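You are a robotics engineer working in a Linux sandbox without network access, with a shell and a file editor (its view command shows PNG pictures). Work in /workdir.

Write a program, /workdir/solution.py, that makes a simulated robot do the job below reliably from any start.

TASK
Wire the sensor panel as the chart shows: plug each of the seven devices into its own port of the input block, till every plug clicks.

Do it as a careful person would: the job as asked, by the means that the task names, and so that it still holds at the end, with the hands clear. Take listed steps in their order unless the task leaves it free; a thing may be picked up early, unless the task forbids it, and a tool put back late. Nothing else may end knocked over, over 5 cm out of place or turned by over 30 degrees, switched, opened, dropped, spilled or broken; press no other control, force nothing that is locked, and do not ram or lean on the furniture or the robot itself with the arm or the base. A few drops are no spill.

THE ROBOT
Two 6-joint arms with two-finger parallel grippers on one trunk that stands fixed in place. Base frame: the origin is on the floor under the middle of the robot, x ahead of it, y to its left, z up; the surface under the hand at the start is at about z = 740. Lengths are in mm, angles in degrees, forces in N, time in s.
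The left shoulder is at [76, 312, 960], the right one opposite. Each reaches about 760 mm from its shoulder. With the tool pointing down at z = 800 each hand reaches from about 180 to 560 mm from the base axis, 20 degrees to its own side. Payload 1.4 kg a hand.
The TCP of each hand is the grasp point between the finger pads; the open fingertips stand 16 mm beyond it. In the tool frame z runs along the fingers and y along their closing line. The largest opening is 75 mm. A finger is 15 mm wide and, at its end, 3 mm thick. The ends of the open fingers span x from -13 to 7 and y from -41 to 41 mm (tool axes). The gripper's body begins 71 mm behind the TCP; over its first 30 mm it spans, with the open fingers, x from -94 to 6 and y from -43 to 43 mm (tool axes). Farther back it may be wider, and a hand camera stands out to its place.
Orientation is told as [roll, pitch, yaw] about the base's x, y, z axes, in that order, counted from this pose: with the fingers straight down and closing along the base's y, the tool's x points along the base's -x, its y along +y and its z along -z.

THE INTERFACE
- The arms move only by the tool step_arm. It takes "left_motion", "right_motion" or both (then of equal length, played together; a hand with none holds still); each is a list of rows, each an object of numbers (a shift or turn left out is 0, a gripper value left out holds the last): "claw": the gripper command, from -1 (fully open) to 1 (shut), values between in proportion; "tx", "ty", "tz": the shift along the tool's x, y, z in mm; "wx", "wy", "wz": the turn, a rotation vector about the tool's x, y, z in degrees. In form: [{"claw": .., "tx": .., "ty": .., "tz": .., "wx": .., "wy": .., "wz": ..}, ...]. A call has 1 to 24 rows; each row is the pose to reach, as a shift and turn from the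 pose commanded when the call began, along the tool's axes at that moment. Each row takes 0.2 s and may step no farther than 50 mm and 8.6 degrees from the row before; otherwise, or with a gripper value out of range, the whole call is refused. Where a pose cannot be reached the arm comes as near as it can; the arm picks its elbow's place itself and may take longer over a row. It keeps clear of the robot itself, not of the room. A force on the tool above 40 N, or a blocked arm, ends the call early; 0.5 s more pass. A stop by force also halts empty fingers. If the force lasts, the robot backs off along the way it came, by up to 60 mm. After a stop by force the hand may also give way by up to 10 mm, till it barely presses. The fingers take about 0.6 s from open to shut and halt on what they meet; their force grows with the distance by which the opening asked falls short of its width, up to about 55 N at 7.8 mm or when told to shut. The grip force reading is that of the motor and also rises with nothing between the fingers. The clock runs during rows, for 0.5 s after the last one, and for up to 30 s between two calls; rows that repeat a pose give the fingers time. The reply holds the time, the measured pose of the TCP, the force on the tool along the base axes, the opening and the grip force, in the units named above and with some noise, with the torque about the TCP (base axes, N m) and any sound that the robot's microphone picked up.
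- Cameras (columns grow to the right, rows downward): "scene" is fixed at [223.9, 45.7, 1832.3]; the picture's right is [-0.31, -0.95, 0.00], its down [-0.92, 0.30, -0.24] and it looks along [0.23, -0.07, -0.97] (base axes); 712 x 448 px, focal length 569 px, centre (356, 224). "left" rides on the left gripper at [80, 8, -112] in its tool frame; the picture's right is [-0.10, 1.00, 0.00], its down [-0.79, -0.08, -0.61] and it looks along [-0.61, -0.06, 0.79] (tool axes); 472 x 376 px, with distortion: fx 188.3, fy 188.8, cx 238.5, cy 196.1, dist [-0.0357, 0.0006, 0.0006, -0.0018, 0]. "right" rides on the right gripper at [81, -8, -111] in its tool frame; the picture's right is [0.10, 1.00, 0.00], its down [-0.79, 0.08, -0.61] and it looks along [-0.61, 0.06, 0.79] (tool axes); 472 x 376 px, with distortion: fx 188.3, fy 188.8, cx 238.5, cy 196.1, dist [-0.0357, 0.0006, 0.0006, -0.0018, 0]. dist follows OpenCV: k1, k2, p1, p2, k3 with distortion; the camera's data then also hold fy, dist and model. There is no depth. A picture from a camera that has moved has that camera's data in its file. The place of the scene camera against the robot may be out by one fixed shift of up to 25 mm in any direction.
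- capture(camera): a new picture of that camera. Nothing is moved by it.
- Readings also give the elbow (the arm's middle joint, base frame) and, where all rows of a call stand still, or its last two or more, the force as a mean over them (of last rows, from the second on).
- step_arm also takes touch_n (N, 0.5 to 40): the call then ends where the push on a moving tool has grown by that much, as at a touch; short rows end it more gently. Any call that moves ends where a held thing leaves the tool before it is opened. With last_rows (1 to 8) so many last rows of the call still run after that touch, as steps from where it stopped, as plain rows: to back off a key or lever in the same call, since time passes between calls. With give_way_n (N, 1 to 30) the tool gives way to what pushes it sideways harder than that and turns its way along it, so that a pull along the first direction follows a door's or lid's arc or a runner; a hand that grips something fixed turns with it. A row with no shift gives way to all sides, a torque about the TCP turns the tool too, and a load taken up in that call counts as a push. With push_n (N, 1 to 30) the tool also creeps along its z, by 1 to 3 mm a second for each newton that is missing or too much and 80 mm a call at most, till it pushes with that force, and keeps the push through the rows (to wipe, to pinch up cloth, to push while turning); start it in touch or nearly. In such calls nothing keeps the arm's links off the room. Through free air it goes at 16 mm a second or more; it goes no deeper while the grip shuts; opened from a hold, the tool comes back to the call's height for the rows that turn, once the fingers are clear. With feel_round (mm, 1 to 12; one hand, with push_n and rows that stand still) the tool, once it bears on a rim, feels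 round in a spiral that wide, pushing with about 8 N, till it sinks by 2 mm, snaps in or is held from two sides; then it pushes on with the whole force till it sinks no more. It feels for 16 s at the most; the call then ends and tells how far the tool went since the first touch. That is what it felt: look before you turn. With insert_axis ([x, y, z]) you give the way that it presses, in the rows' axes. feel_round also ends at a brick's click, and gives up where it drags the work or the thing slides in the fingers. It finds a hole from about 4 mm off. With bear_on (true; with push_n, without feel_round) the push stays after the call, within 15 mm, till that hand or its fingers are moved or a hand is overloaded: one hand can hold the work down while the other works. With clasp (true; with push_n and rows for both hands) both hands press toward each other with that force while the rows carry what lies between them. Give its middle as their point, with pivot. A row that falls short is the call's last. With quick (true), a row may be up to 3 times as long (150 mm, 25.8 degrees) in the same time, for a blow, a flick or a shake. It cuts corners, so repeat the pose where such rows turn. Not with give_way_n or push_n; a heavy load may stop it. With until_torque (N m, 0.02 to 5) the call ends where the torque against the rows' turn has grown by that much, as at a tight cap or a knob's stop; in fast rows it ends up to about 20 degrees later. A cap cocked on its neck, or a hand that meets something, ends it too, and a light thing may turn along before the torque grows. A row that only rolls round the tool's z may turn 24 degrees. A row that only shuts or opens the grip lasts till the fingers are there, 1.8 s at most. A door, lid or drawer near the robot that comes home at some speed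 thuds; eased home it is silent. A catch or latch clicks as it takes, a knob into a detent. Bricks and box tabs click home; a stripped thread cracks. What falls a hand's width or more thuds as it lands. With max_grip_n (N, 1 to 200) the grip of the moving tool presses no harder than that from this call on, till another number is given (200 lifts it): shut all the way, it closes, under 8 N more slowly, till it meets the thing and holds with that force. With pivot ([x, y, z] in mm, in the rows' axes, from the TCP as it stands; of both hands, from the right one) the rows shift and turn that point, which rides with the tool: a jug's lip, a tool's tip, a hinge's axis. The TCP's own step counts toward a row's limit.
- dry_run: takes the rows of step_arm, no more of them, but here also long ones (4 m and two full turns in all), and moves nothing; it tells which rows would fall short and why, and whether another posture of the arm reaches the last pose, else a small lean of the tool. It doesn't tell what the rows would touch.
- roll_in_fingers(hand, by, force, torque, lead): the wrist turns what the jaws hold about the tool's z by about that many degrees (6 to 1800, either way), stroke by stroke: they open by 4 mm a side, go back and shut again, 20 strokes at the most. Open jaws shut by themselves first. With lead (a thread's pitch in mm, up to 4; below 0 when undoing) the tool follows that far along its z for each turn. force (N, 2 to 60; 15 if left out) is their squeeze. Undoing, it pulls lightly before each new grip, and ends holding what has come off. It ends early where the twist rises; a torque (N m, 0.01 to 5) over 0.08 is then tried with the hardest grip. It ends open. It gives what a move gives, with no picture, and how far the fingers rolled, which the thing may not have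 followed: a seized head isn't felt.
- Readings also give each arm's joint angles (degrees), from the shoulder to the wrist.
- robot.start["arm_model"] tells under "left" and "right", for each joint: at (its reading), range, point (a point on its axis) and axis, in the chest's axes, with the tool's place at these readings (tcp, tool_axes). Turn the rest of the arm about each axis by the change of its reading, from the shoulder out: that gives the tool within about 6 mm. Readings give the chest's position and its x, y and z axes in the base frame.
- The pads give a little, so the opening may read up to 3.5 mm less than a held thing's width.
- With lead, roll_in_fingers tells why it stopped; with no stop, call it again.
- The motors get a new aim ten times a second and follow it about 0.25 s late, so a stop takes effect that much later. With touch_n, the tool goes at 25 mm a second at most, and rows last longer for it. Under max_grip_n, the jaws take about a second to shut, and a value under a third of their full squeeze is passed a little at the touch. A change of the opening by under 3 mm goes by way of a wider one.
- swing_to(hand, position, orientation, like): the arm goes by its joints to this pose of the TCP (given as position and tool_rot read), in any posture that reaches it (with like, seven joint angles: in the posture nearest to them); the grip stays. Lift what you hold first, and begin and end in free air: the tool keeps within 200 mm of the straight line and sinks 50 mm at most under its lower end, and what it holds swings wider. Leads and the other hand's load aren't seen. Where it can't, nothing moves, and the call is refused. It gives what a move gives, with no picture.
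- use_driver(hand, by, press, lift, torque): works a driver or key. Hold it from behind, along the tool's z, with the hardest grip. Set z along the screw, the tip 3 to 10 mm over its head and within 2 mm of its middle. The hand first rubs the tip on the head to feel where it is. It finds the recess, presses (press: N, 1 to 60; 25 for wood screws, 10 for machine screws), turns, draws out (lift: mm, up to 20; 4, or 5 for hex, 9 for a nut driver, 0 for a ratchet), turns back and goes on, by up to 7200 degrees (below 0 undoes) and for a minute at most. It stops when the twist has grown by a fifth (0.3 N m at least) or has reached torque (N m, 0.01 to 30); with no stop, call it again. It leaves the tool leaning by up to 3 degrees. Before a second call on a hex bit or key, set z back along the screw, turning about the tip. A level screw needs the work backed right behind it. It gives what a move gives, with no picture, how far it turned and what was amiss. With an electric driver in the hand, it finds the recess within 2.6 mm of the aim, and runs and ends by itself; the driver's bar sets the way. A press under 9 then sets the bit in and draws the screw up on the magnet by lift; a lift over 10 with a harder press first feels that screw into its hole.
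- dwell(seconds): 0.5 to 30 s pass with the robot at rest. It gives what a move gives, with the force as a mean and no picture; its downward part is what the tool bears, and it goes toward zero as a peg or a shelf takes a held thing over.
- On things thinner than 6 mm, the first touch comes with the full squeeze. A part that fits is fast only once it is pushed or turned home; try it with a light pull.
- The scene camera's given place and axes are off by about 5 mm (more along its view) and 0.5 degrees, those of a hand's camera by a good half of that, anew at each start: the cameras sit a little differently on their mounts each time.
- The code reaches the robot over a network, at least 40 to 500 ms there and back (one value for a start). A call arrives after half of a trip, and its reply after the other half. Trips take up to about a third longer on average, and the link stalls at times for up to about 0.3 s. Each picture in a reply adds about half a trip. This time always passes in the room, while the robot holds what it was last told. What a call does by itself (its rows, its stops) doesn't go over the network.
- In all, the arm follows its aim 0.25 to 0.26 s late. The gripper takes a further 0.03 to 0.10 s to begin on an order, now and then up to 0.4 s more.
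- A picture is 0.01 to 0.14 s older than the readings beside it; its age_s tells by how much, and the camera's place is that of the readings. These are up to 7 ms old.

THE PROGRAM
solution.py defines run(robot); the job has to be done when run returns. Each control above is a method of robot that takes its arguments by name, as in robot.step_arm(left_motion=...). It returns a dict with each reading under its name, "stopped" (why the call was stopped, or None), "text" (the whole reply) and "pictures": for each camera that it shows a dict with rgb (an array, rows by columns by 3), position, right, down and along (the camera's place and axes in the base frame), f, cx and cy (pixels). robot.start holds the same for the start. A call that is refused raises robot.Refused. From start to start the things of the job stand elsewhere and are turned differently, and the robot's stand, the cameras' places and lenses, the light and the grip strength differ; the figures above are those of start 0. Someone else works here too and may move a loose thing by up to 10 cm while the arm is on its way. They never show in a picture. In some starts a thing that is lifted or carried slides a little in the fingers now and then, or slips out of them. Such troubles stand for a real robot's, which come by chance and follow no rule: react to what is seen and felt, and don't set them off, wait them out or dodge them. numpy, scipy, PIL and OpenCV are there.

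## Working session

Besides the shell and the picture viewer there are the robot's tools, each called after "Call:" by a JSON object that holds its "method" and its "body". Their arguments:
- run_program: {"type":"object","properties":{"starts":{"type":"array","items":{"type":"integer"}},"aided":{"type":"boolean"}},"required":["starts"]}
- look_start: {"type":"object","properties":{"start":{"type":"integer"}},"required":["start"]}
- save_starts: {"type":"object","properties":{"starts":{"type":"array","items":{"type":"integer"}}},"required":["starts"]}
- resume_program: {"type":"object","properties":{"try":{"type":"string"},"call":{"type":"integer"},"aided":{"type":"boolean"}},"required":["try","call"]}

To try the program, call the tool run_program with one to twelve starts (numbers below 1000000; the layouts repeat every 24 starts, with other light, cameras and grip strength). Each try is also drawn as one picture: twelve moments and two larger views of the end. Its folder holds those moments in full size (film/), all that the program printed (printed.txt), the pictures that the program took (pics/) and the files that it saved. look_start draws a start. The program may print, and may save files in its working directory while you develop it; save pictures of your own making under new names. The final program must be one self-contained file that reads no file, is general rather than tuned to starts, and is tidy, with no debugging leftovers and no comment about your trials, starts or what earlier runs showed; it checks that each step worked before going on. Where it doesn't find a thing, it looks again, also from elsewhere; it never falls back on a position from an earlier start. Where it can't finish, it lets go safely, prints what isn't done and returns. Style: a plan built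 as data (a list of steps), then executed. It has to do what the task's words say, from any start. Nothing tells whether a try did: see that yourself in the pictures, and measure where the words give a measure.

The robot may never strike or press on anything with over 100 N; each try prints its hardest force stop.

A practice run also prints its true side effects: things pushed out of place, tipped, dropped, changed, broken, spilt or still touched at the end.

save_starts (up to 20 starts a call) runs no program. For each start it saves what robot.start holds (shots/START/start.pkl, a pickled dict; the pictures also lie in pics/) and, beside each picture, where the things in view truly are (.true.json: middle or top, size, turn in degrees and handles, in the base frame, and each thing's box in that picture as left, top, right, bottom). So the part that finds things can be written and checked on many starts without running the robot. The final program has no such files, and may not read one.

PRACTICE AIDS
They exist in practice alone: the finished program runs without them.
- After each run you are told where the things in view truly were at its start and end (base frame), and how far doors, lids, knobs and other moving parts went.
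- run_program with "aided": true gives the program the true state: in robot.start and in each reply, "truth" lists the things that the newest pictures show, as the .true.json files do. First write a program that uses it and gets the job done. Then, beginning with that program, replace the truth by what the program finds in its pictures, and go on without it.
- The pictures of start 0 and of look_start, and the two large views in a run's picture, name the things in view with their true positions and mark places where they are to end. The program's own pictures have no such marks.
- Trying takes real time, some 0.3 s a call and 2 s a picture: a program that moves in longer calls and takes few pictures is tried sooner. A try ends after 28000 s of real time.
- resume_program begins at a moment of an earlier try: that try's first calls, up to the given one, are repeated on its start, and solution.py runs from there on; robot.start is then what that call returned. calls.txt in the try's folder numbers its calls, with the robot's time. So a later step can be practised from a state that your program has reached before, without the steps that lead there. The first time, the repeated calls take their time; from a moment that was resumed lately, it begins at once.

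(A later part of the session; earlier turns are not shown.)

View /workdir/tmp/a.png

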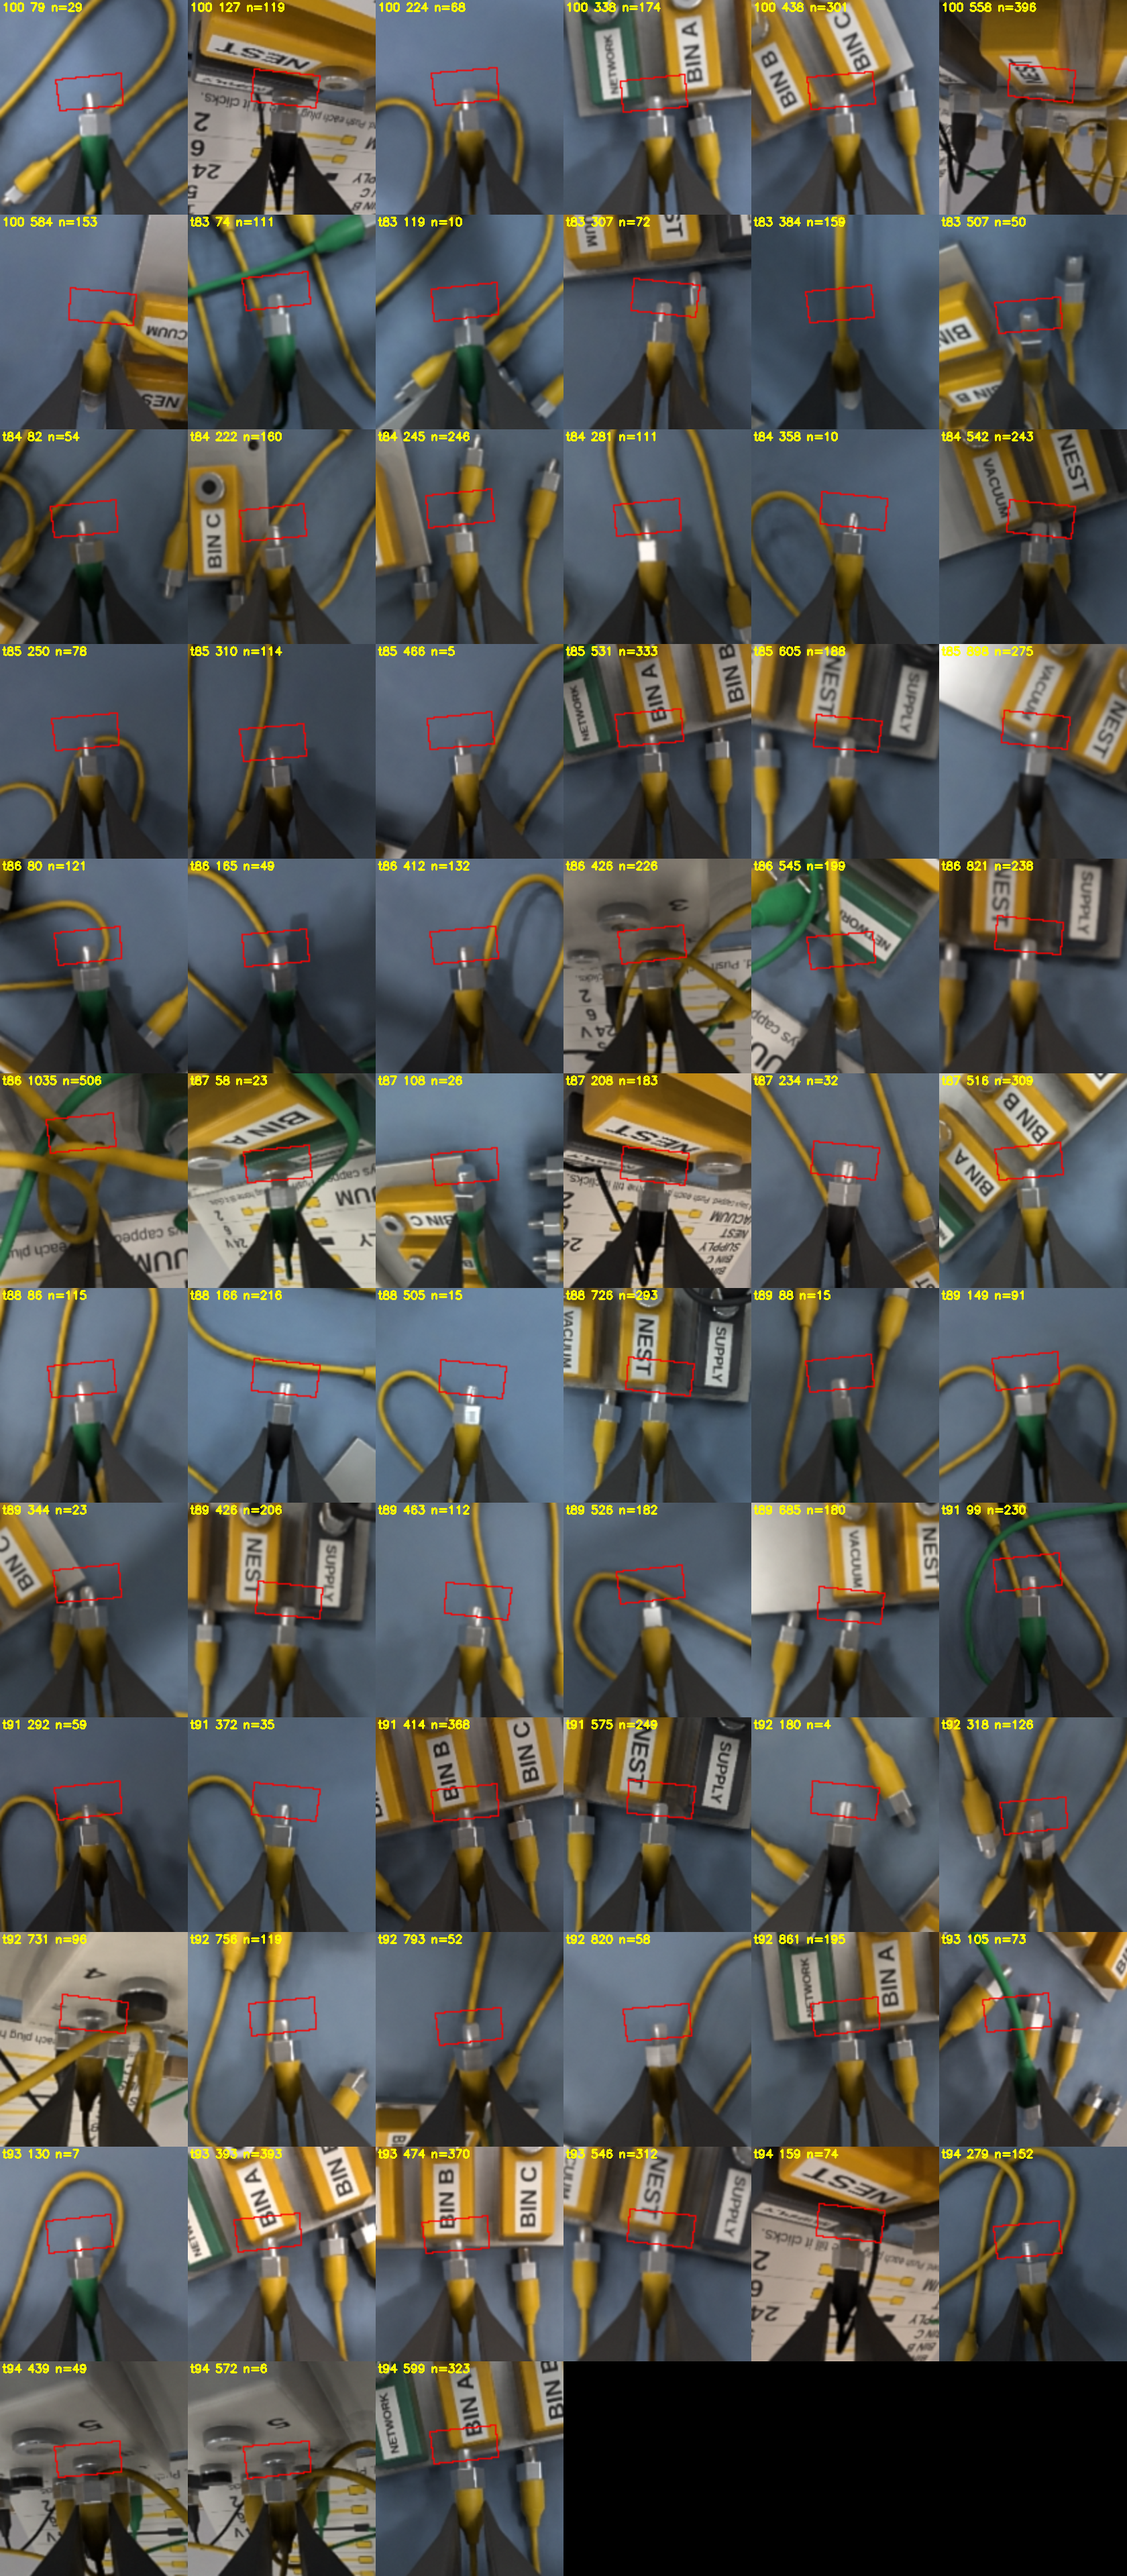

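```bash
cd /workdir && wc -l src/* && cat src/k_job.py
```

```text
    19 src/0_head.py
     8 src/1_job_data.py
    98 src/a_geometry.py
   150 src/b_view.py
    92 src/c_panel.py
    53 src/d_hand.py
   231 src/e_plugs.py
    44 src/f_chain.py
   273 src/g_arm.py
   119 src/h_bench.py
   303 src/i_planning.py
   160 src/j_fitting.py
   513 src/k_job.py
  2063 total


# ---------------------------------------------------------------- the job

class Setback(Exception):
    """An attempt has failed; the step starts again from what the pictures show."""


class NothingToTake(Setback):
    """The pictures show no plug that will do."""


# Places to look from, for the left hand (the right one mirrors them): yaw, tilt, position.
REST, FIRST_REST = (0, 0, (-200, 430, 230)), (0, 0, (-200, 312, 230))
FIRST_VIEWS = [(45, -5, (-40, 140, 200)), (90, -20, (10, 130, 170)), (0, 10, (-40, 80, 150)),
               (-40, 40, (-40, 170, 130)), (20, 0, (-80, 100, 220)), (60, -10, (0, 60, 210))]
SURVEY = [(-10, 25, (-110, 260, 185)), (70, -20, (-120, 260, 185)),
          (95, -20, (50, 260, 185)), (-60, 15, (10, 290, 185))]
ARCH_VIEWS = [(-15, 35, (-140, 140, 205))]
WIDE_VIEWS = [(45, 15, (10, 330, 200)), (80, 5, (-120, 330, 200)), (60, -20, (-140, 70, 230)),
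              (-70, -5, (-130, 120, 230)), (-20, 15, (-50, 80, 235))]
ATTEMPTS, PATIENCE = 14, 4


def link(links, a, others):
    """The best evidence that a cable joins this plug or socket to one of the others."""
    return max([0.0] + [links.get(pair, 0.0) for b in others for pair in ((a, b), (b, a))])


def claim(links, plug, plugs):
    """How much another plug needs this one as its lead's other end. The traces from both ends must agree."""
    def mutual(a, b):
        return max(0.0, (links.get((a, b), 0.0) + links.get((b, a), 0.0)) / 2)
    return max([0.0] + [mutual(plug, other) - 0.7 * max(mutual(other, rival) for rival in plugs if rival is not plug)
                        for other in plugs if other is not plug])


def free_end(socket, plugs, links, bystanders):
    """Of these plugs the one, if any, whose cable leads to the socket. It has moved since its lead was lifted."""
    tail, ties = standing(socket).at(PLUG_LENGTH), {}
    for plug in plugs:
        if np.linalg.norm(plug.at(PLUG_LENGTH) - tail) < CABLE_LENGTH:
            unmoved = any(np.linalg.norm(plug.at(30) - other.at(30)) < 10 and plug.axis @ other.axis > 0.9
                          for other in bystanders)
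            outward = unit((plug.at(30) - tail) * [1, 1, 0]) @ plug.axis
            ties[plug] = (0.7 * (link(links, plug, [socket]) - claim(links, plug, plugs)) + plug.score + 0.2 * outward
                          - cdist([tail], plug.cable).min() / 300 - 0.6 * unmoved)
    note('ties', [(p.at(33).round(), round(t, 2)) for p, t in ties.items()]) #DEV
    likely = [plug for plug in ties if ties[plug] > (0.15 if len(plugs) > 1 else -0.3)]
    return sorted(likely, key=lambda plug: ties[plug] + 2 * min(plug.score, 0.5))[-1:]


def free_leads(plugs, links, sockets):
    """Those of the plugs whose lead has no end in a socket; those whose other end is in sight, if there are any."""
    plugs = [plug for plug in plugs if link(links, plug, sockets) <= max(0.3, link(links, plug, plugs))]
    return [plug for plug in plugs if link(links, plug, plugs) > 0.2] or plugs


def station(arm, yaw, tilt, position):
    return pose(tool_axes(arm.sign * yaw, tilt), np.multiply(position, [1, arm.sign, 1]))


class Job:

    def __init__(self, robot):
        self.arms = {side: Arm(robot, side) for side in ('left', 'right')}
        self.bench = Bench()
        self.views = []
        self.held = None        # the plug in the working hand, in the tool's frame
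        self.drawn = []         # the sockets out of which a plug has been drawn again
        self.alarmed = False    # whether a plug has been heard to unlatch

    def arm_at(self, socket):
        return self.arms['left' if SOCKETS[socket][1] > 0 else 'right']

    # ---- getting about

    def look(self, arm):
        return arm.look(self.bench.plugged)

    def go(self, arm, goal, gap=None, mate=None, speed=1.0):
        """Takes the hand round the obstacles; `mate` holds its lead's other end. Tells whether it got to the goal."""
        path = route(arm, self.bench, goal, gap, self.held, mate)
        arrived = path is not None and not arm.follow(path, gap, speed)['cut']
        if self.held and arm.gap < 1.5:
            self.held = None
            raise Setback('the lead has slipped out of the fingers')
        return arrived

    def rest(self, side):
        arm = self.arms[side]
        goal = station(arm, *(REST if arm.sightings else FIRST_REST))
        if apart(arm.tool(), goal)[0] > 80:
            self.bench.arrange()
            if not self.go(arm, goal):
                arm.line(shifted(arm.tool(), 60 * UP), speed=0.5)
                q = arm.joints_for(goal, arm.rest)
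                if not self.go(arm, goal) and q is not None:
                    arm.follow([q])
        return apart(arm.tool(), goal)[0] < 100

    def make_way_for(self, arm):
        self.rest('left' if arm.side == 'right' else 'right')

    def find_panel(self, side):
        """Learns where the panel is for this arm, and where the fingers are for its camera."""
        arm, views = self.arms[side], []
        for place in FIRST_VIEWS:
            q = arm.joints_for(station(arm, *place), arm.rest)
            if q is None:
                continue
            arm.follow([q], MAX_GAP)
            if not arm.sightings:
                view = arm.snapshot()
                T, share, _ = search_panel(view)
                note('first lock', share, inv(T @ inv(view.told))[:3, 3]) #DEV
                if share < 0.6:
                    continue
                panel = view.told @ inv(T)
                turn = math.degrees(math.atan2(panel[1, 0], panel[0, 0]))
                arm.base = inv(pose(rot(UP, turn), [*panel[:2, 3], TABLE_Z]))
            views.append(self.look(arm))
            if len(arm.sightings) >= 4:
                break
        self.bench.note_table([view for view in views if view.locked])
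        return len(arm.sightings) >= 2 and arm.find_fingers(views)

    def survey(self, arm, colours, places):
        """Looks over this arm's side of the table. Gives the loose plugs, and evidence of where their cables end."""
        bench = self.bench
        bench.arrange()
        if apart(arm.tool(), station(arm, *places[-1]))[0] < apart(arm.tool(), station(arm, *places[0]))[0]:
            places = places[::-1]
        self.views = []
        for place in places:
            if self.go(arm, station(arm, *place), 0.0 if arm.tool()[2, 3] > 150 else None):
                if arm.gap > 5:
                    arm.grip(0)
                self.views.append(self.look(arm))
        if len(self.views) < 2:
            raise Setback('the hand cannot get to look at the table')
        bench.note_table(self.views)
        area = Bench.CELLS[bench.top & (arm.sign * Bench.CELLS[..., 1] > -40)][:, :2]
        bench.loose[arm.sign], links = [], {}
        for colour in colours:
            plugs = find_plugs(self.views, colour, area, [standing(socket) for socket in bench.plugged])
            sockets = [socket for socket in bench.plugged
                       if colour_of(socket) == colour and not any(socket in pair for pair in bench.arches)]
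            ends, names = plugs + [standing(socket) for socket in sockets], plugs + sockets
            for name, plug in zip(names, ends):
                endings, loose_end = trace_cable(self.views, plug, ends)
                links.update({(name, names[number]): evidence for number, (evidence, _) in endings.items()})
                plug.cable = max(endings.values(), key=lambda ending: ending[0], default=loose_end)[1]
            bench.loose[arm.sign] += plugs
        number = {plug: i for i, plug in enumerate(bench.loose[arm.sign])} #DEV
        note('survey', [(i, p.colour[0], round(p.score, 2), *p.at(33).round().astype(int), round(bearing_of(p.axis)), round(rise_of(p.axis))) for p, i in number.items()], {(number.get(a, a), number.get(b, b)): round(float(v), 2) for (a, b), v in links.items()}) #DEV
        keep_scene(self, arm) #DEV
        return bench.loose[arm.sign], links

    def check_sockets(self, arm):
        """Notes the sockets that the last survey shows empty. If none is, an unlatching was the latest device's."""
        bench = self.bench
        plugged = [socket for socket in bench.plugged if self.arm_at(socket) is arm]
        self.alarmed |= UNLATCHING in arm.heard
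        empty = [socket for socket in plugged
                 if presence(self.views, standing(socket)) < (1 if self.alarmed or socket in bench.doubtful else 0.5)]
        note('presence', {socket: round(presence(self.views, standing(socket)), 1) for socket in plugged}) #DEV
        if UNLATCHING in arm.heard and not empty:
            bench.doubtful.update([socket for socket in plugged if socket in DEVICES][-1:])
        arm.heard.discard(UNLATCHING)
        if bench.doubtful or empty: note('DOUBT', bench.doubtful, 'empty', empty) #DEV
        for socket in empty:
            bench.vacate(socket)

    # ---- handling a plug

    def choose(self, arm, plugs):
        """A plug and the best grip on it. Leads that might slide away go first, then far ones."""
        bench, choices = self.bench, []
        for plug in plugs:
            bench.arrange(but=plug)
            best = low = best_grip(arm, bench, low_grips(plug), 50)
            for grips in (top_grips, turned_grips, cable_grips):
                best = best_grip(arm, bench, grips(plug), best.cost if best else 50) or best
            urgency = 5 * plug.score + plug.tip[0] / 30 + 12 * (is_restless(plug) and plug.axis[0] < 0.1)
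            if best is not low and any(np.linalg.norm(bench.tried_places[-1:] - plug.at(GRIP_BACK), axis=1) < 25):
                urgency -= 14       # laying this plug elsewhere has not helped, so the lead's other one has its turn
            choices += [(best.cost - urgency, plug, best)] if best else []
        note('choices', [(p.at(33)[:2].round(), g.way, round(g.cost, 1)) for _, p, g in choices]) #DEV
        if not choices:
            raise NothingToTake('no plug can be taken')
        note('chosen', min(choices, key=lambda choice: choice[0])[2].way) #DEV
        return min(choices, key=lambda choice: choice[0])[1:]

    def refit(self, arm, plug, grip, earlier_views):
        """Looks at the plug again, and gives the grip as it has to be now."""
        view = self.look(arm)
        if earlier_views:
            seen = fit_plug(earlier_views + [view] * 3, plug, 2.5, 6)
        else:
            seen = slide_plug(view, plug, unit([plug.axis, np.cross(plug.axis, UP)]), [3.0, 3.0], turn=6.0)
        note('refit', seen.at(30) - plug.at(30), round(bearing_of(seen.axis) - bearing_of(plug.axis)), round(rise_of(seen.axis)), round(seen.score, 2), round(plug_score([view], seen), 2)) #DEV
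        if plug_score([view], seen) < 0.2:
            if grip.plug is plug:
                self.bench.bystanders += [plug] * (plug.score < 0.45)
                raise Setback('the plug is not where it was')
            return grip
        R = Rotation.align_vectors([seen.axis], [plug.axis])[0].as_matrix()
        change = pose(R, seen.tip - R @ plug.tip) if grip.plug is plug else np.eye(4)
        plug.tip, plug.axis = seen.tip, seen.axis
        return replace(grip, tool=change @ grip.tool)

    def pick(self, arm, plug, grip):
        """Takes the plug and lifts it. If a cable comes with it, sets both back and takes the plug higher up."""
        bench, on_plug = self.bench, grip.plug is plug
        bench.arrange()
        bench.failed_grips.append(grip.tool)
        if not self.go(arm, shifted(grip.tool, ABOVE_PLUG * UP), grip.gap):
            raise Setback('the way to the plug is blocked')
        grip = self.refit(arm, plug, grip, self.views)
        for clearance in CLEARANCES:
            if not arm.line(shifted(grip.tool, 14 * UP), speed=0.4):
                raise Setback('the plug is out of reach')
            grip = self.refit(arm, plug, grip, [])
            arm.settle(shifted(grip.tool, 12 * UP), PAD, [2.5, 2.5, 6], 2)
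            held = self.between_fingers(arm, grip, 2.0 * on_plug, self.touch_down(arm, grip.tool))
            held = self.close_and_lift(arm, held, clearance)
            held = self.check_hold(arm, held) if on_plug else held
            if not on_plug or clearance == CLEARANCES[-1] or not self.has_caught_cable(arm, held):
                break
            arm.line(shifted(grip.tool, clearance * UP), speed=0.3, free=False)
            arm.grip(grip.gap)
        if arm.gap < 1.5:
            raise Setback('the cable is not in the fingers')
        bench.failed_grips.pop()
        bench.lift(plug)
        self.held = held

    def touch_down(self, arm, goal):
        """Lowers the hand to the goal, and on till the fingertips bear on the table if it is near. Tells if it is."""
        spare = fingertip_height(goal, arm.gap)
        for deeper in spare + np.array([5, 10, 15]) if spare < 7 else [1]:
            if not arm.line(shifted(goal, -deeper * UP), speed=0.1, free=False):
                arm.line(shifted(goal, -spare * (spare < 7) * UP), speed=0.1, free=False)
            if arm.tool()[2, 3] > goal[2, 3] - deeper + 3.5:
                break
        return spare < 7

    def between_fingers(self, arm, grip, doubt, on_table):
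        """Looks at the plug between the open fingers. Gives its pose in the tool's frame once they have closed."""
        view, plug = self.look(arm), grip.plug
        T = arm.tool()
        note('at grip, tool off', T[:3, 3] - grip.tool[:3, 3], 'tips', fingertip_height(T, arm.gap).round(1)) #DEV
        if T[2, 3] > grip.tool[2, 3] + 6.5:
            raise Setback('a finger stands on something')
        if doubt:
            seen = slide_plug(view, plug, unit([plug.axis, np.cross(plug.axis, UP)]), [doubt, 2.0], turn=doubt)
            plug = seen if seen.score > 0.2 else plug
        if on_table:        # the touch tells the hand's height better than the pictures do
            T = shifted(T, -0.8 * np.clip(fingertip_height(T, arm.gap), -7, 3) * UP)
        lying = moved(plug, inv(T))
        axis = unit(lying.axis * [1, 0, 1])
        held = Plug(plug.colour, lying.at(grip.back) * [1, 0, 1] + grip.back * axis, axis)
        note('held back', round((held.tip - PAD) @ axis, 1), 'deep', round(np.cross(axis, held.tip - PAD)[1], 1), 'side', lying.at(grip.back)[1].round(1), 'lean', round(math.degrees(math.atan2(axis[0], axis[2]))), 'score', round(plug.score, 2)) #DEV
        truth('lying', arm, held) #DEV
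        return held

    def close_and_lift(self, arm, held, clearance):
        """Shuts the fingers so far above where they are, and lifts. Gives the plug's pose in the tool's frame."""
        low = arm.tool()
        if clearance:
            arm.line(shifted(low, clearance * UP), speed=0.1)
            self.look(arm)
            arm.settle(shifted(low, clearance * UP), PAD, [2.5, 2.5, 1], 2)
            held = replace(held, tip=placed(inv(arm.tool()) @ low, held.tip) * [1, 0, 1])
            note('risen', placed(arm.tool(), PAD) - placed(low, PAD), 'tips', fingertip_height(arm.tool(), arm.gap).round(1)) #DEV
            arm.grip(0)
        else:
            arm.send([arm.leaning(low, PAD, -1.5 * UP)] * 3, 0)
        arm.line(shifted(arm.tool(), 30 * UP), speed=0.5, gap=0)
        return held

    def check_hold(self, arm, held):
        """Looks how far the plug has slid along its axis; fails if it is not in the fingers."""
        view = self.look(arm)
        T = view.T @ inv(arm.mount)
        seen = moved(slide_plug(view, moved(held, T), (T[:3, :3] @ held.axis)[None], [5.0]), inv(T))
        note('hold gap', arm.gap, 'slide', round((seen.tip - held.tip) @ held.axis, 1), 'score', round(seen.score, 2), 'tip', seen.tip) #DEV
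        truth('hold', arm, seen) #DEV
        if not 10 < arm.gap < 18.5:
            raise Setback('the plug is not in the fingers')
        return seen if seen.score > 0.25 else replace(held, score=seen.score)

    def has_caught_cable(self, arm, held):
        """A cable that shows beside the plug's nose, and stays there whichever way the hand moves, is held too."""
        T, round_nose = arm.tool(), np.vstack([held.at([-10, 7]) + [0, side, 0] for side in (-18, 18)])
        stays = arm.view.cover([round_nose], 0, arm.mount) & (tint(arm.view, 'yellow')[..., 0] > 0.1)
        for way in heading(bearing_of(T[:3, 1]) + np.array([0, 90])):
            if stays.sum() > 20:
                note('beside nose', stays.sum()) #DEV
                places = [shifted(T, 10 * UP + step * way) for step in (-16, 16)]
                arm.line(places[self.bench.crowding(places, laden_balls(held), [14, 12, 16]).argmin()], speed=0.3)
                stays &= tint(self.look(arm), 'yellow', widened=True)[..., 0] > 0.1
        if stays.sum(): note('CAUGHT' if stays.sum() > 20 else 'beside nose at last', stays.sum()) #DEV
        return stays.sum() > 20

    def pull_out(self, arm, socket):
        """Takes hold of the plug that stands in the socket and draws it out."""
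        bench, plug, axis = self.bench, standing(socket), rot([0, 1, 0], PUSH_LEAN - 2) @ UP
        held = Plug(plug.colour, PAD + GRIP_BACK * axis, axis)
        note('PULL OUT', socket) #DEV
        bench.arrange(vacant=socket)
        yaws = [yaw for yaw, _ in approaches(arm, bench, held, socket)]
        yaws.sort(key=lambda yaw: sum(apart(T, upright(held, yaw, plug.tip))[1] < 22 for T in bench.failed_grips))
        bench.arrange()
        for yaw in yaws[:3]:
            goal = upright(held, yaw, plug.tip)
            if self.go(arm, backed_off(goal, yaw), OPEN_GAP):
                break
        else:
            raise Setback('the way to the plug is blocked')
        self.look(arm)
        arm.line(goal, speed=0.3, free=False)
        self.look(arm)
        arm.settle(goal, PAD, [2, 2, 2], 2)
        held = self.between_fingers(arm, Grip(plug, GRIP_BACK, goal), 0, False)
        arm.grip(0)
        if arm.gap < 10:
            bench.vacate(socket)
            raise Setback('the socket is empty')
        if arm.gap > HOLD_GAP + 0.9:
            bench.failed_grips.append(goal)
            self.let_go(arm, yaw)
            raise Setback('a cable is caught with the plug')
        if not Fitting(arm, bench, held, yaw, socket).withdraw():
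            bench.doubtful.discard(socket)
            raise Setback('the plug is fast after all')
        self.held = self.check_hold(arm, held)
        bench.vacate(socket)

    def lay_out(self, arm, socket):
        """Lets the lead's free end dangle, and sets it down where the way to the socket will leave it easy to take."""
        watch('picked', self, arm) #DEV
        goal = hang_pose(arm, self.bench, self.held, socket)
        if goal is not None and self.go(arm, goal):
            watch('hung', self, arm) #DEV
            arm.line(shifted(goal, -75 * UP), speed=0.2)
            watch('sunk', self, arm) #DEV

    def insert(self, arm, socket, mate, gap):
        """Carries the held plug, taken with this gap, to the socket, pushes it home and lets go of it."""
        bench, mouth, taken = self.bench, SOCKETS[socket], self.held
        for yaw, give in approaches(arm, bench, taken, socket)[:3]:
            if self.go(arm, upright(taken, yaw, mouth + ABOVE_SOCKET * UP, give), mate=mate, speed=0.6):
                break
        else:
            raise Setback('the way to the socket is blocked')
        watch('hover', self, arm) #DEV
        held = self.held = self.check_hold(arm, taken)
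        if arm.gap < gap - 0.35 or held.score < 0.1 or not -2.7 < back_of(held) - back_of(taken) < 1.8:
            raise Setback('the plug has moved in the fingers')
        arm.heard.discard(LATCHING)
        fitting = Fitting(arm, bench, held, yaw, socket)
        latched = fitting.find_mouth(give) and fitting.push_home()
        if not latched and fitting.withdraw() and arm.gap > 10:
            raise Setback('the plug does not go in')
        bench.plugged.append(socket)
        self.let_go(arm, yaw)
        if not latched:
            bench.doubtful.add(socket)
            raise Setback('the plug has not clicked, and has not come back with the hand')

    def let_go(self, arm, yaw):
        """Leaves a plug that stands in a socket."""
        self.held = None
        arm.grip(RELEASE_GAP)
        any(arm.line(backed_off(arm.tool(), yaw, *retreat), speed=0.5) for retreat in RETREATS)

    def put_away(self, arm, mate=None):
        """Lays whatever the hand holds on the table, and lets go; `mate` holds the lead's other end, if any does."""
        if self.held and arm.gap > 1.5:
            spots = tethered_spots(arm, mate, range(42, -40, -13)) if mate else open_spots(arm, arm.tool()[:3, 3])
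            goal = lay_down_pose(arm, self.bench, self.held, spots)
            path = None if goal is None else route(arm, self.bench, shifted(goal, 25 * UP), None, self.held, mate)
            if path is not None and not arm.follow(path, speed=0.6)['cut']:
                arm.line(goal, speed=0.3, free=False)
        self.held = None
        arm.grip(OPEN_GAP)
        arm.line(shifted(arm.tool(), 45 * UP), speed=0.5)

    # ---- steps

    def plug_in(self, arm, pair, places):
        """Sets one plug of a pair's lead: a doubtful one, else the device's, else the port's."""
        bench, colour = self.bench, colour_of(pair[0])
        colours = {colour_of(device) for device, port in WIRING
                   if self.arm_at(device) is arm and port not in bench.plugged}
        plugs, links = self.survey(arm, sorted(colours | {colour}), places + ARCH_VIEWS * (pair[0] in bench.plugged))
        self.check_sockets(arm)
        socket, mate = sorted(pair, key=lambda socket: (socket not in bench.doubtful, socket in bench.plugged))
        mate = mate if mate in bench.plugged else None
        if bench.is_fast(socket):
            return
        note('=== STEP', [socket]) #DEV
        try:
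            if socket in bench.doubtful:
                self.pull_out(arm, socket)
                self.drawn.append(socket)
                if not mate and self.drawn.count(socket) % 2 == 0:
                    raise Setback('the lead has to lie another way')
            else:
                wanted = [plug for plug in plugs if plug.colour == colour]
                if mate:
                    wanted = free_end(mate, wanted, links, bench.bystanders)
                else:
                    wanted = free_leads(wanted, links, bench.plugged)
                self.pick(arm, *self.choose(arm, wanted))
            gap = arm.gap
            if not fits_socket(self.held):
                raise Setback('the grip is not fit for a socket')
            if not mate:
                socket, bench.bystanders = pair[0], list(plugs)
                self.lay_out(arm, socket)
            self.insert(arm, socket, mate, gap)
        except Setback:
            note('SETBACK', socket, _why()) #DEV
            self.put_away(arm, mate)
            raise
        if mate:
            bench.arches[pair] = arch(*map(standing, pair))

    def connect(self, *pair):
        """Joins a device to its port. If the second end is too hard to get, the first is drawn out to begin afresh."""
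        arm, bench = self.arm_at(pair[0]), self.bench
        trouble, unseen = 0, False
        for _ in range(ATTEMPTS):
            if all(map(bench.is_fast, pair)) and UNLATCHING not in arm.heard:
                break
            if not trouble:
                bench.forget_tries()
            self.make_way_for(arm)
            try:
                self.plug_in(arm, pair, SURVEY + WIDE_VIEWS * unseen)
                trouble, unseen = 0, False
            except Setback as setback:
                print(f'{pair[0]} to port {pair[1]}: {setback}.')
                unseen = isinstance(setback, NothingToTake)
                trouble += 2 if unseen else 1
            ends = [socket for socket in pair if socket in bench.plugged]
            if trouble >= PATIENCE and len(ends) == 1 and bench.is_fast(ends[0]):
                trouble, unseen = 0, False
                bench.doubtful.update(ends)
            elif trouble >= PATIENCE and unseen:
                break
        return all(map(bench.is_fast, pair))

    def inspect(self, side):
        """Looks whether the plugs on this side are still in their sockets."""
        arm = self.arms[side]
        self.make_way_for(arm)
        try:
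            self.survey(arm, [], SURVEY + ARCH_VIEWS)
        except Setback:
            return False
        self.check_sockets(arm)
        return True

    def relay(self, side):
        """If the other arm lacks a lead and this one has it, lays it in front of the panel on the other's side."""
        arm, bench = self.arms[side], self.bench
        lacking = {colour_of(device) for device, port in WIRING
                   if self.arm_at(device) is not arm and not {device, port} & set(bench.plugged)}
        for _ in range(3 if lacking else 0):
            self.make_way_for(arm)
            try:
                plugs, links = self.survey(arm, sorted(lacking), SURVEY + WIDE_VIEWS)
                self.pick(arm, *self.choose(arm, free_leads(plugs, links, bench.plugged)))
                goal = lay_down_pose(arm, bench, self.held, relay_spots(arm))
                over = [[0, 190 * arm.sign, height] for height in (250, 170)]
                if goal is None or not any(self.go(arm, shifted(goal, offset)) for offset in over):
                    raise Setback('the way to the other side is blocked')
                if arm.line(shifted(goal, 25 * UP), speed=0.4) and arm.line(goal, speed=0.3, free=False):
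                    self.held = None
                    self.put_away(arm)
                    return True
                raise Setback('the lead could not be laid down')
            except NothingToTake:
                break
            except Setback as setback:
                note('SETBACK', 'relay', setback) #DEV
                print(f'Passing a lead across: {setback}.')
                self.put_away(arm)
        return not lacking


SIDES = ['left', 'right']
CLEAR = [(Job.rest, side) for side in SIDES]
FIND = [(step, side) for side in SIDES for step in (Job.find_panel, Job.rest)]
WIRE = [(Job.connect, device, port) for device, port in WIRING] + CLEAR
RELAY = [(Job.relay, side) for side in SIDES]
INSPECT = [(Job.inspect, side) for side in SIDES]
PLAN = CLEAR + FIND + WIRE + RELAY + WIRE + INSPECT + WIRE      # a step that has nothing left to do moves nothing


def run(robot):
    job = Job(robot)
    for step, *arguments in PLAN:
        note('=== STEP', step.__name__, arguments) #DEV
        if not step(job, *arguments) and step is Job.find_panel:
            print('The panel was not found.')
            break
    lacking = [f'{device} to port {port}' for device, port in WIRING if not all(map(job.bench.is_fast, (device, port)))]
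    print('Not done: ' + ', '.join(lacking) if lacking else 'All fourteen plugs have clicked.')
```

```bash
cd /workdir && diff -ru tmp/src_038 src | head -300
```

```text
diff -ru tmp/src_038/e_plugs.py src/e_plugs.py
--- tmp/src_038/e_plugs.py	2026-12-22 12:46:29.005270784 +0000
+++ src/e_plugs.py	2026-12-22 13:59:20.665095692 +0000
@@ -152,10 +152,13 @@
             and cable_evidence(views, plug.colour, plug.at(np.array([56.0, 60, 64]))).mean() > 0.1)
 
 
-def is_missing(views, plug):
-    """Whether the plug's colour is lacking where it should be. Dark plugs show poorly against the panel."""
-    least = {'yellow': -0.1, 'green': -0.68, 'black': -0.6}[plug.colour]
-    return plug_evidence(views, plug.colour, plug.tip[None], plug.axis[None])[0, 0] < least
+def presence(views, plug):
+    """Above 1 if the plug's colour shows where it should. Dark plugs show poorly, and yellow leads may hide them."""
+    def share(colour):
+        probes = np.sum([probe_plugs(view, colour, plug.tip[None], plug.axis[None]) for view in views], 0)
+        agrees, known = probes[:, 0] @ (PROBE_SIGN > 0)
+        return (agrees + known + 1) / (2 * known + 1)
+    return share(plug.colour) / (0.44 if plug.colour == 'yellow' else 0.15 * (1.01 - share('yellow')))
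 
 
 def find_plugs(views, colour, area, seated):
diff -ru tmp/src_038/g_arm.py src/g_arm.py
--- tmp/src_038/g_arm.py	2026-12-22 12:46:29.005252144 +0000
+++ src/g_arm.py	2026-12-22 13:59:20.666274522 +0000
@@ -21,7 +21,7 @@
         self.base = pose(np.eye(3), [-AHEAD, 0, -TABLE_Z])      # the robot's base in the panel's frame
         self.model, self.sightings, self.drift = np.zeros(len(self.SPREAD)), [], np.zeros(6)
         self.sag, self.stickiness = np.zeros(6), np.ones(6)
-        self.table_level = 120.0
+        self.view, self.table_level = None, 120.0
         self.aim, self.aim_is_sure, self.heard = None, False, set()
         self.take(robot.start)
         self.rest = np.array([0.0, 20, 115, 60, 90, 0])
@@ -117,7 +117,7 @@
 
     def look(self, without=()):
         """A picture with the true pose of its camera; `without` names sockets that are plugged."""
-        view = self.snapshot()
+        view = self.view = self.snapshot()
         expected = self.camera(self.q, self.play())
         if len(self.sightings) < 4:
             T, share, information = lock_on_panel(view, expected, without)
diff -ru tmp/src_038/i_planning.py src/i_planning.py
--- tmp/src_038/i_planning.py	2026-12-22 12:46:29.005226344 +0000
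+++ src/i_planning.py	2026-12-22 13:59:20.666407182 +0000
@@ -7,6 +7,7 @@
 SLOPES = [59, 63, 67, 72, 77, 83]       # of the fingers to the table; at less, the gripper's body meets it
 PUSH_LEAN = 57.0        # a plug that leans more in the fingers is turned to this, lest the camera meet the panel
 LIGHT_GRIP, TOUCH, RUB, WIGGLE, PUSH, HARD_PUSH = 1.0, 3.5, 2.0, 4.0, 20.0, 28.0      # forces
+CLEARANCES = [0.0, 4.5, 6.0]        # of the closing fingertips over the table; the higher ones let a cable pass
 ABOVE_PLUG, ABOVE_SOCKET = 45.0, 22.0
 RETREATS = [(35, 15), (28, 0), (25, 35), (15, 20), (0, 40)]       # back and up, from a plug in a socket
 TETHER, CARRY_HEIGHT = 210.0, 190.0     # for the tail of a plug whose lead is plugged in at the other end
diff -ru tmp/src_038/k_job.py src/k_job.py
--- tmp/src_038/k_job.py	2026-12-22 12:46:29.005295944 +0000
+++ src/k_job.py	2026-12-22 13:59:20.666780132 +0000
@@ -68,6 +68,7 @@
         self.views = []
         self.held = None        # the plug in the working hand, in the tool's frame
         self.drawn = []         # the sockets out of which a plug has been drawn again
+        self.alarmed = False    # whether a plug has been heard to unlatch
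 
     def arm_at(self, socket):
         return self.arms['left' if SOCKETS[socket][1] > 0 else 'right']
@@ -160,7 +161,10 @@
         """Notes the sockets that the last survey shows empty. If none is, an unlatching was the latest device's."""
         bench = self.bench
         plugged = [socket for socket in bench.plugged if self.arm_at(socket) is arm]
-        empty = [socket for socket in plugged if is_missing(self.views, standing(socket))]
+        self.alarmed |= UNLATCHING in arm.heard
+        empty = [socket for socket in plugged
+                 if presence(self.views, standing(socket)) < (1 if self.alarmed or socket in bench.doubtful else 0.5)]
+        note('presence', {socket: round(presence(self.views, standing(socket)), 1) for socket in plugged}) #DEV
         if UNLATCHING in arm.heard and not empty:
             bench.doubtful.update([socket for socket in plugged if socket in DEVICES][-1:])
         arm.heard.discard(UNLATCHING)
@@ -207,23 +211,26 @@
         return replace(grip, tool=change @ grip.tool)
 
     def pick(self, arm, plug, grip):
-        """Takes the plug and lifts it."""
+        """Takes the plug and lifts it. If a cable comes with it, sets both back and takes the plug higher up."""
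         bench, on_plug = self.bench, grip.plug is plug
         bench.arrange()
         bench.failed_grips.append(grip.tool)
         if not self.go(arm, shifted(grip.tool, ABOVE_PLUG * UP), grip.gap):
             raise Setback('the way to the plug is blocked')
         grip = self.refit(arm, plug, grip, self.views)
-        if not arm.line(shifted(grip.tool, 14 * UP), speed=0.4):
-            raise Setback('the plug is out of reach')
-        grip = self.refit(arm, plug, grip, [])
-        arm.settle(shifted(grip.tool, 12 * UP), PAD, [2.5, 2.5, 6], 2)
-        held = self.between_fingers(arm, grip, 2.0 * on_plug, self.touch_down(arm, grip.tool))
-        arm.send([arm.leaning(arm.tool(), PAD, -1.5 * UP)] * 3, 0)
-        arm.line(shifted(arm.tool(), 30 * UP), speed=0.5, gap=0)
-        if on_plug:
-            held = self.check_hold(arm, held)
-        elif arm.gap < 1.5:
+        for clearance in CLEARANCES:
+            if not arm.line(shifted(grip.tool, 14 * UP), speed=0.4):
+                raise Setback('the plug is out of reach')
+            grip = self.refit(arm, plug, grip, [])
+            arm.settle(shifted(grip.tool, 12 * UP), PAD, [2.5, 2.5, 6], 2)
+            held = self.between_fingers(arm, grip, 2.0 * on_plug, self.touch_down(arm, grip.tool))
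+            held = self.close_and_lift(arm, held, clearance)
+            held = self.check_hold(arm, held) if on_plug else held
+            if not on_plug or clearance == CLEARANCES[-1] or not self.has_caught_cable(arm, held):
+                break
+            arm.line(shifted(grip.tool, clearance * UP), speed=0.3, free=False)
+            arm.grip(grip.gap)
+        if arm.gap < 1.5:
             raise Setback('the cable is not in the fingers')
         bench.failed_grips.pop()
         bench.lift(plug)
@@ -258,6 +265,21 @@
         truth('lying', arm, held) #DEV
         return held
 
+    def close_and_lift(self, arm, held, clearance):
+        """Shuts the fingers so far above where they are, and lifts. Gives the plug's pose in the tool's frame."""
+        low = arm.tool()
+        if clearance:
+            arm.line(shifted(low, clearance * UP), speed=0.1)
+            self.look(arm)
+            arm.settle(shifted(low, clearance * UP), PAD, [2.5, 2.5, 1], 2)
+            held = replace(held, tip=placed(inv(arm.tool()) @ low, held.tip) * [1, 0, 1])
+            note('risen', placed(arm.tool(), PAD) - placed(low, PAD), 'tips', fingertip_height(arm.tool(), arm.gap).round(1)) #DEV
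+            arm.grip(0)
+        else:
+            arm.send([arm.leaning(low, PAD, -1.5 * UP)] * 3, 0)
+        arm.line(shifted(arm.tool(), 30 * UP), speed=0.5, gap=0)
+        return held
+
     def check_hold(self, arm, held):
         """Looks how far the plug has slid along its axis; fails if it is not in the fingers."""
         view = self.look(arm)
@@ -269,6 +291,19 @@
             raise Setback('the plug is not in the fingers')
         return seen if seen.score > 0.25 else replace(held, score=seen.score)
 
+    def has_caught_cable(self, arm, held):
+        """A cable that shows beside the plug's nose, and stays there whichever way the hand moves, is held too."""
+        T, round_nose = arm.tool(), np.vstack([held.at([-10, 7]) + [0, side, 0] for side in (-18, 18)])
+        stays = arm.view.cover([round_nose], 0, arm.mount) & (tint(arm.view, 'yellow')[..., 0] > 0.1)
+        for way in heading(bearing_of(T[:3, 1]) + np.array([0, 90])):
+            if stays.sum() > 20:
+                note('beside nose', stays.sum()) #DEV
+                places = [shifted(T, 10 * UP + step * way) for step in (-16, 16)]
+                arm.line(places[self.bench.crowding(places, laden_balls(held), [14, 12, 16]).argmin()], speed=0.3)
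+                stays &= tint(self.look(arm), 'yellow', widened=True)[..., 0] > 0.1
+        if stays.sum(): note('CAUGHT' if stays.sum() > 20 else 'beside nose at last', stays.sum()) #DEV
+        return stays.sum() > 20
+
     def pull_out(self, arm, socket):
         """Takes hold of the plug that stands in the socket and draws it out."""
         bench, plug, axis = self.bench, standing(socket), rot([0, 1, 0], PUSH_LEAN - 2) @ UP
```

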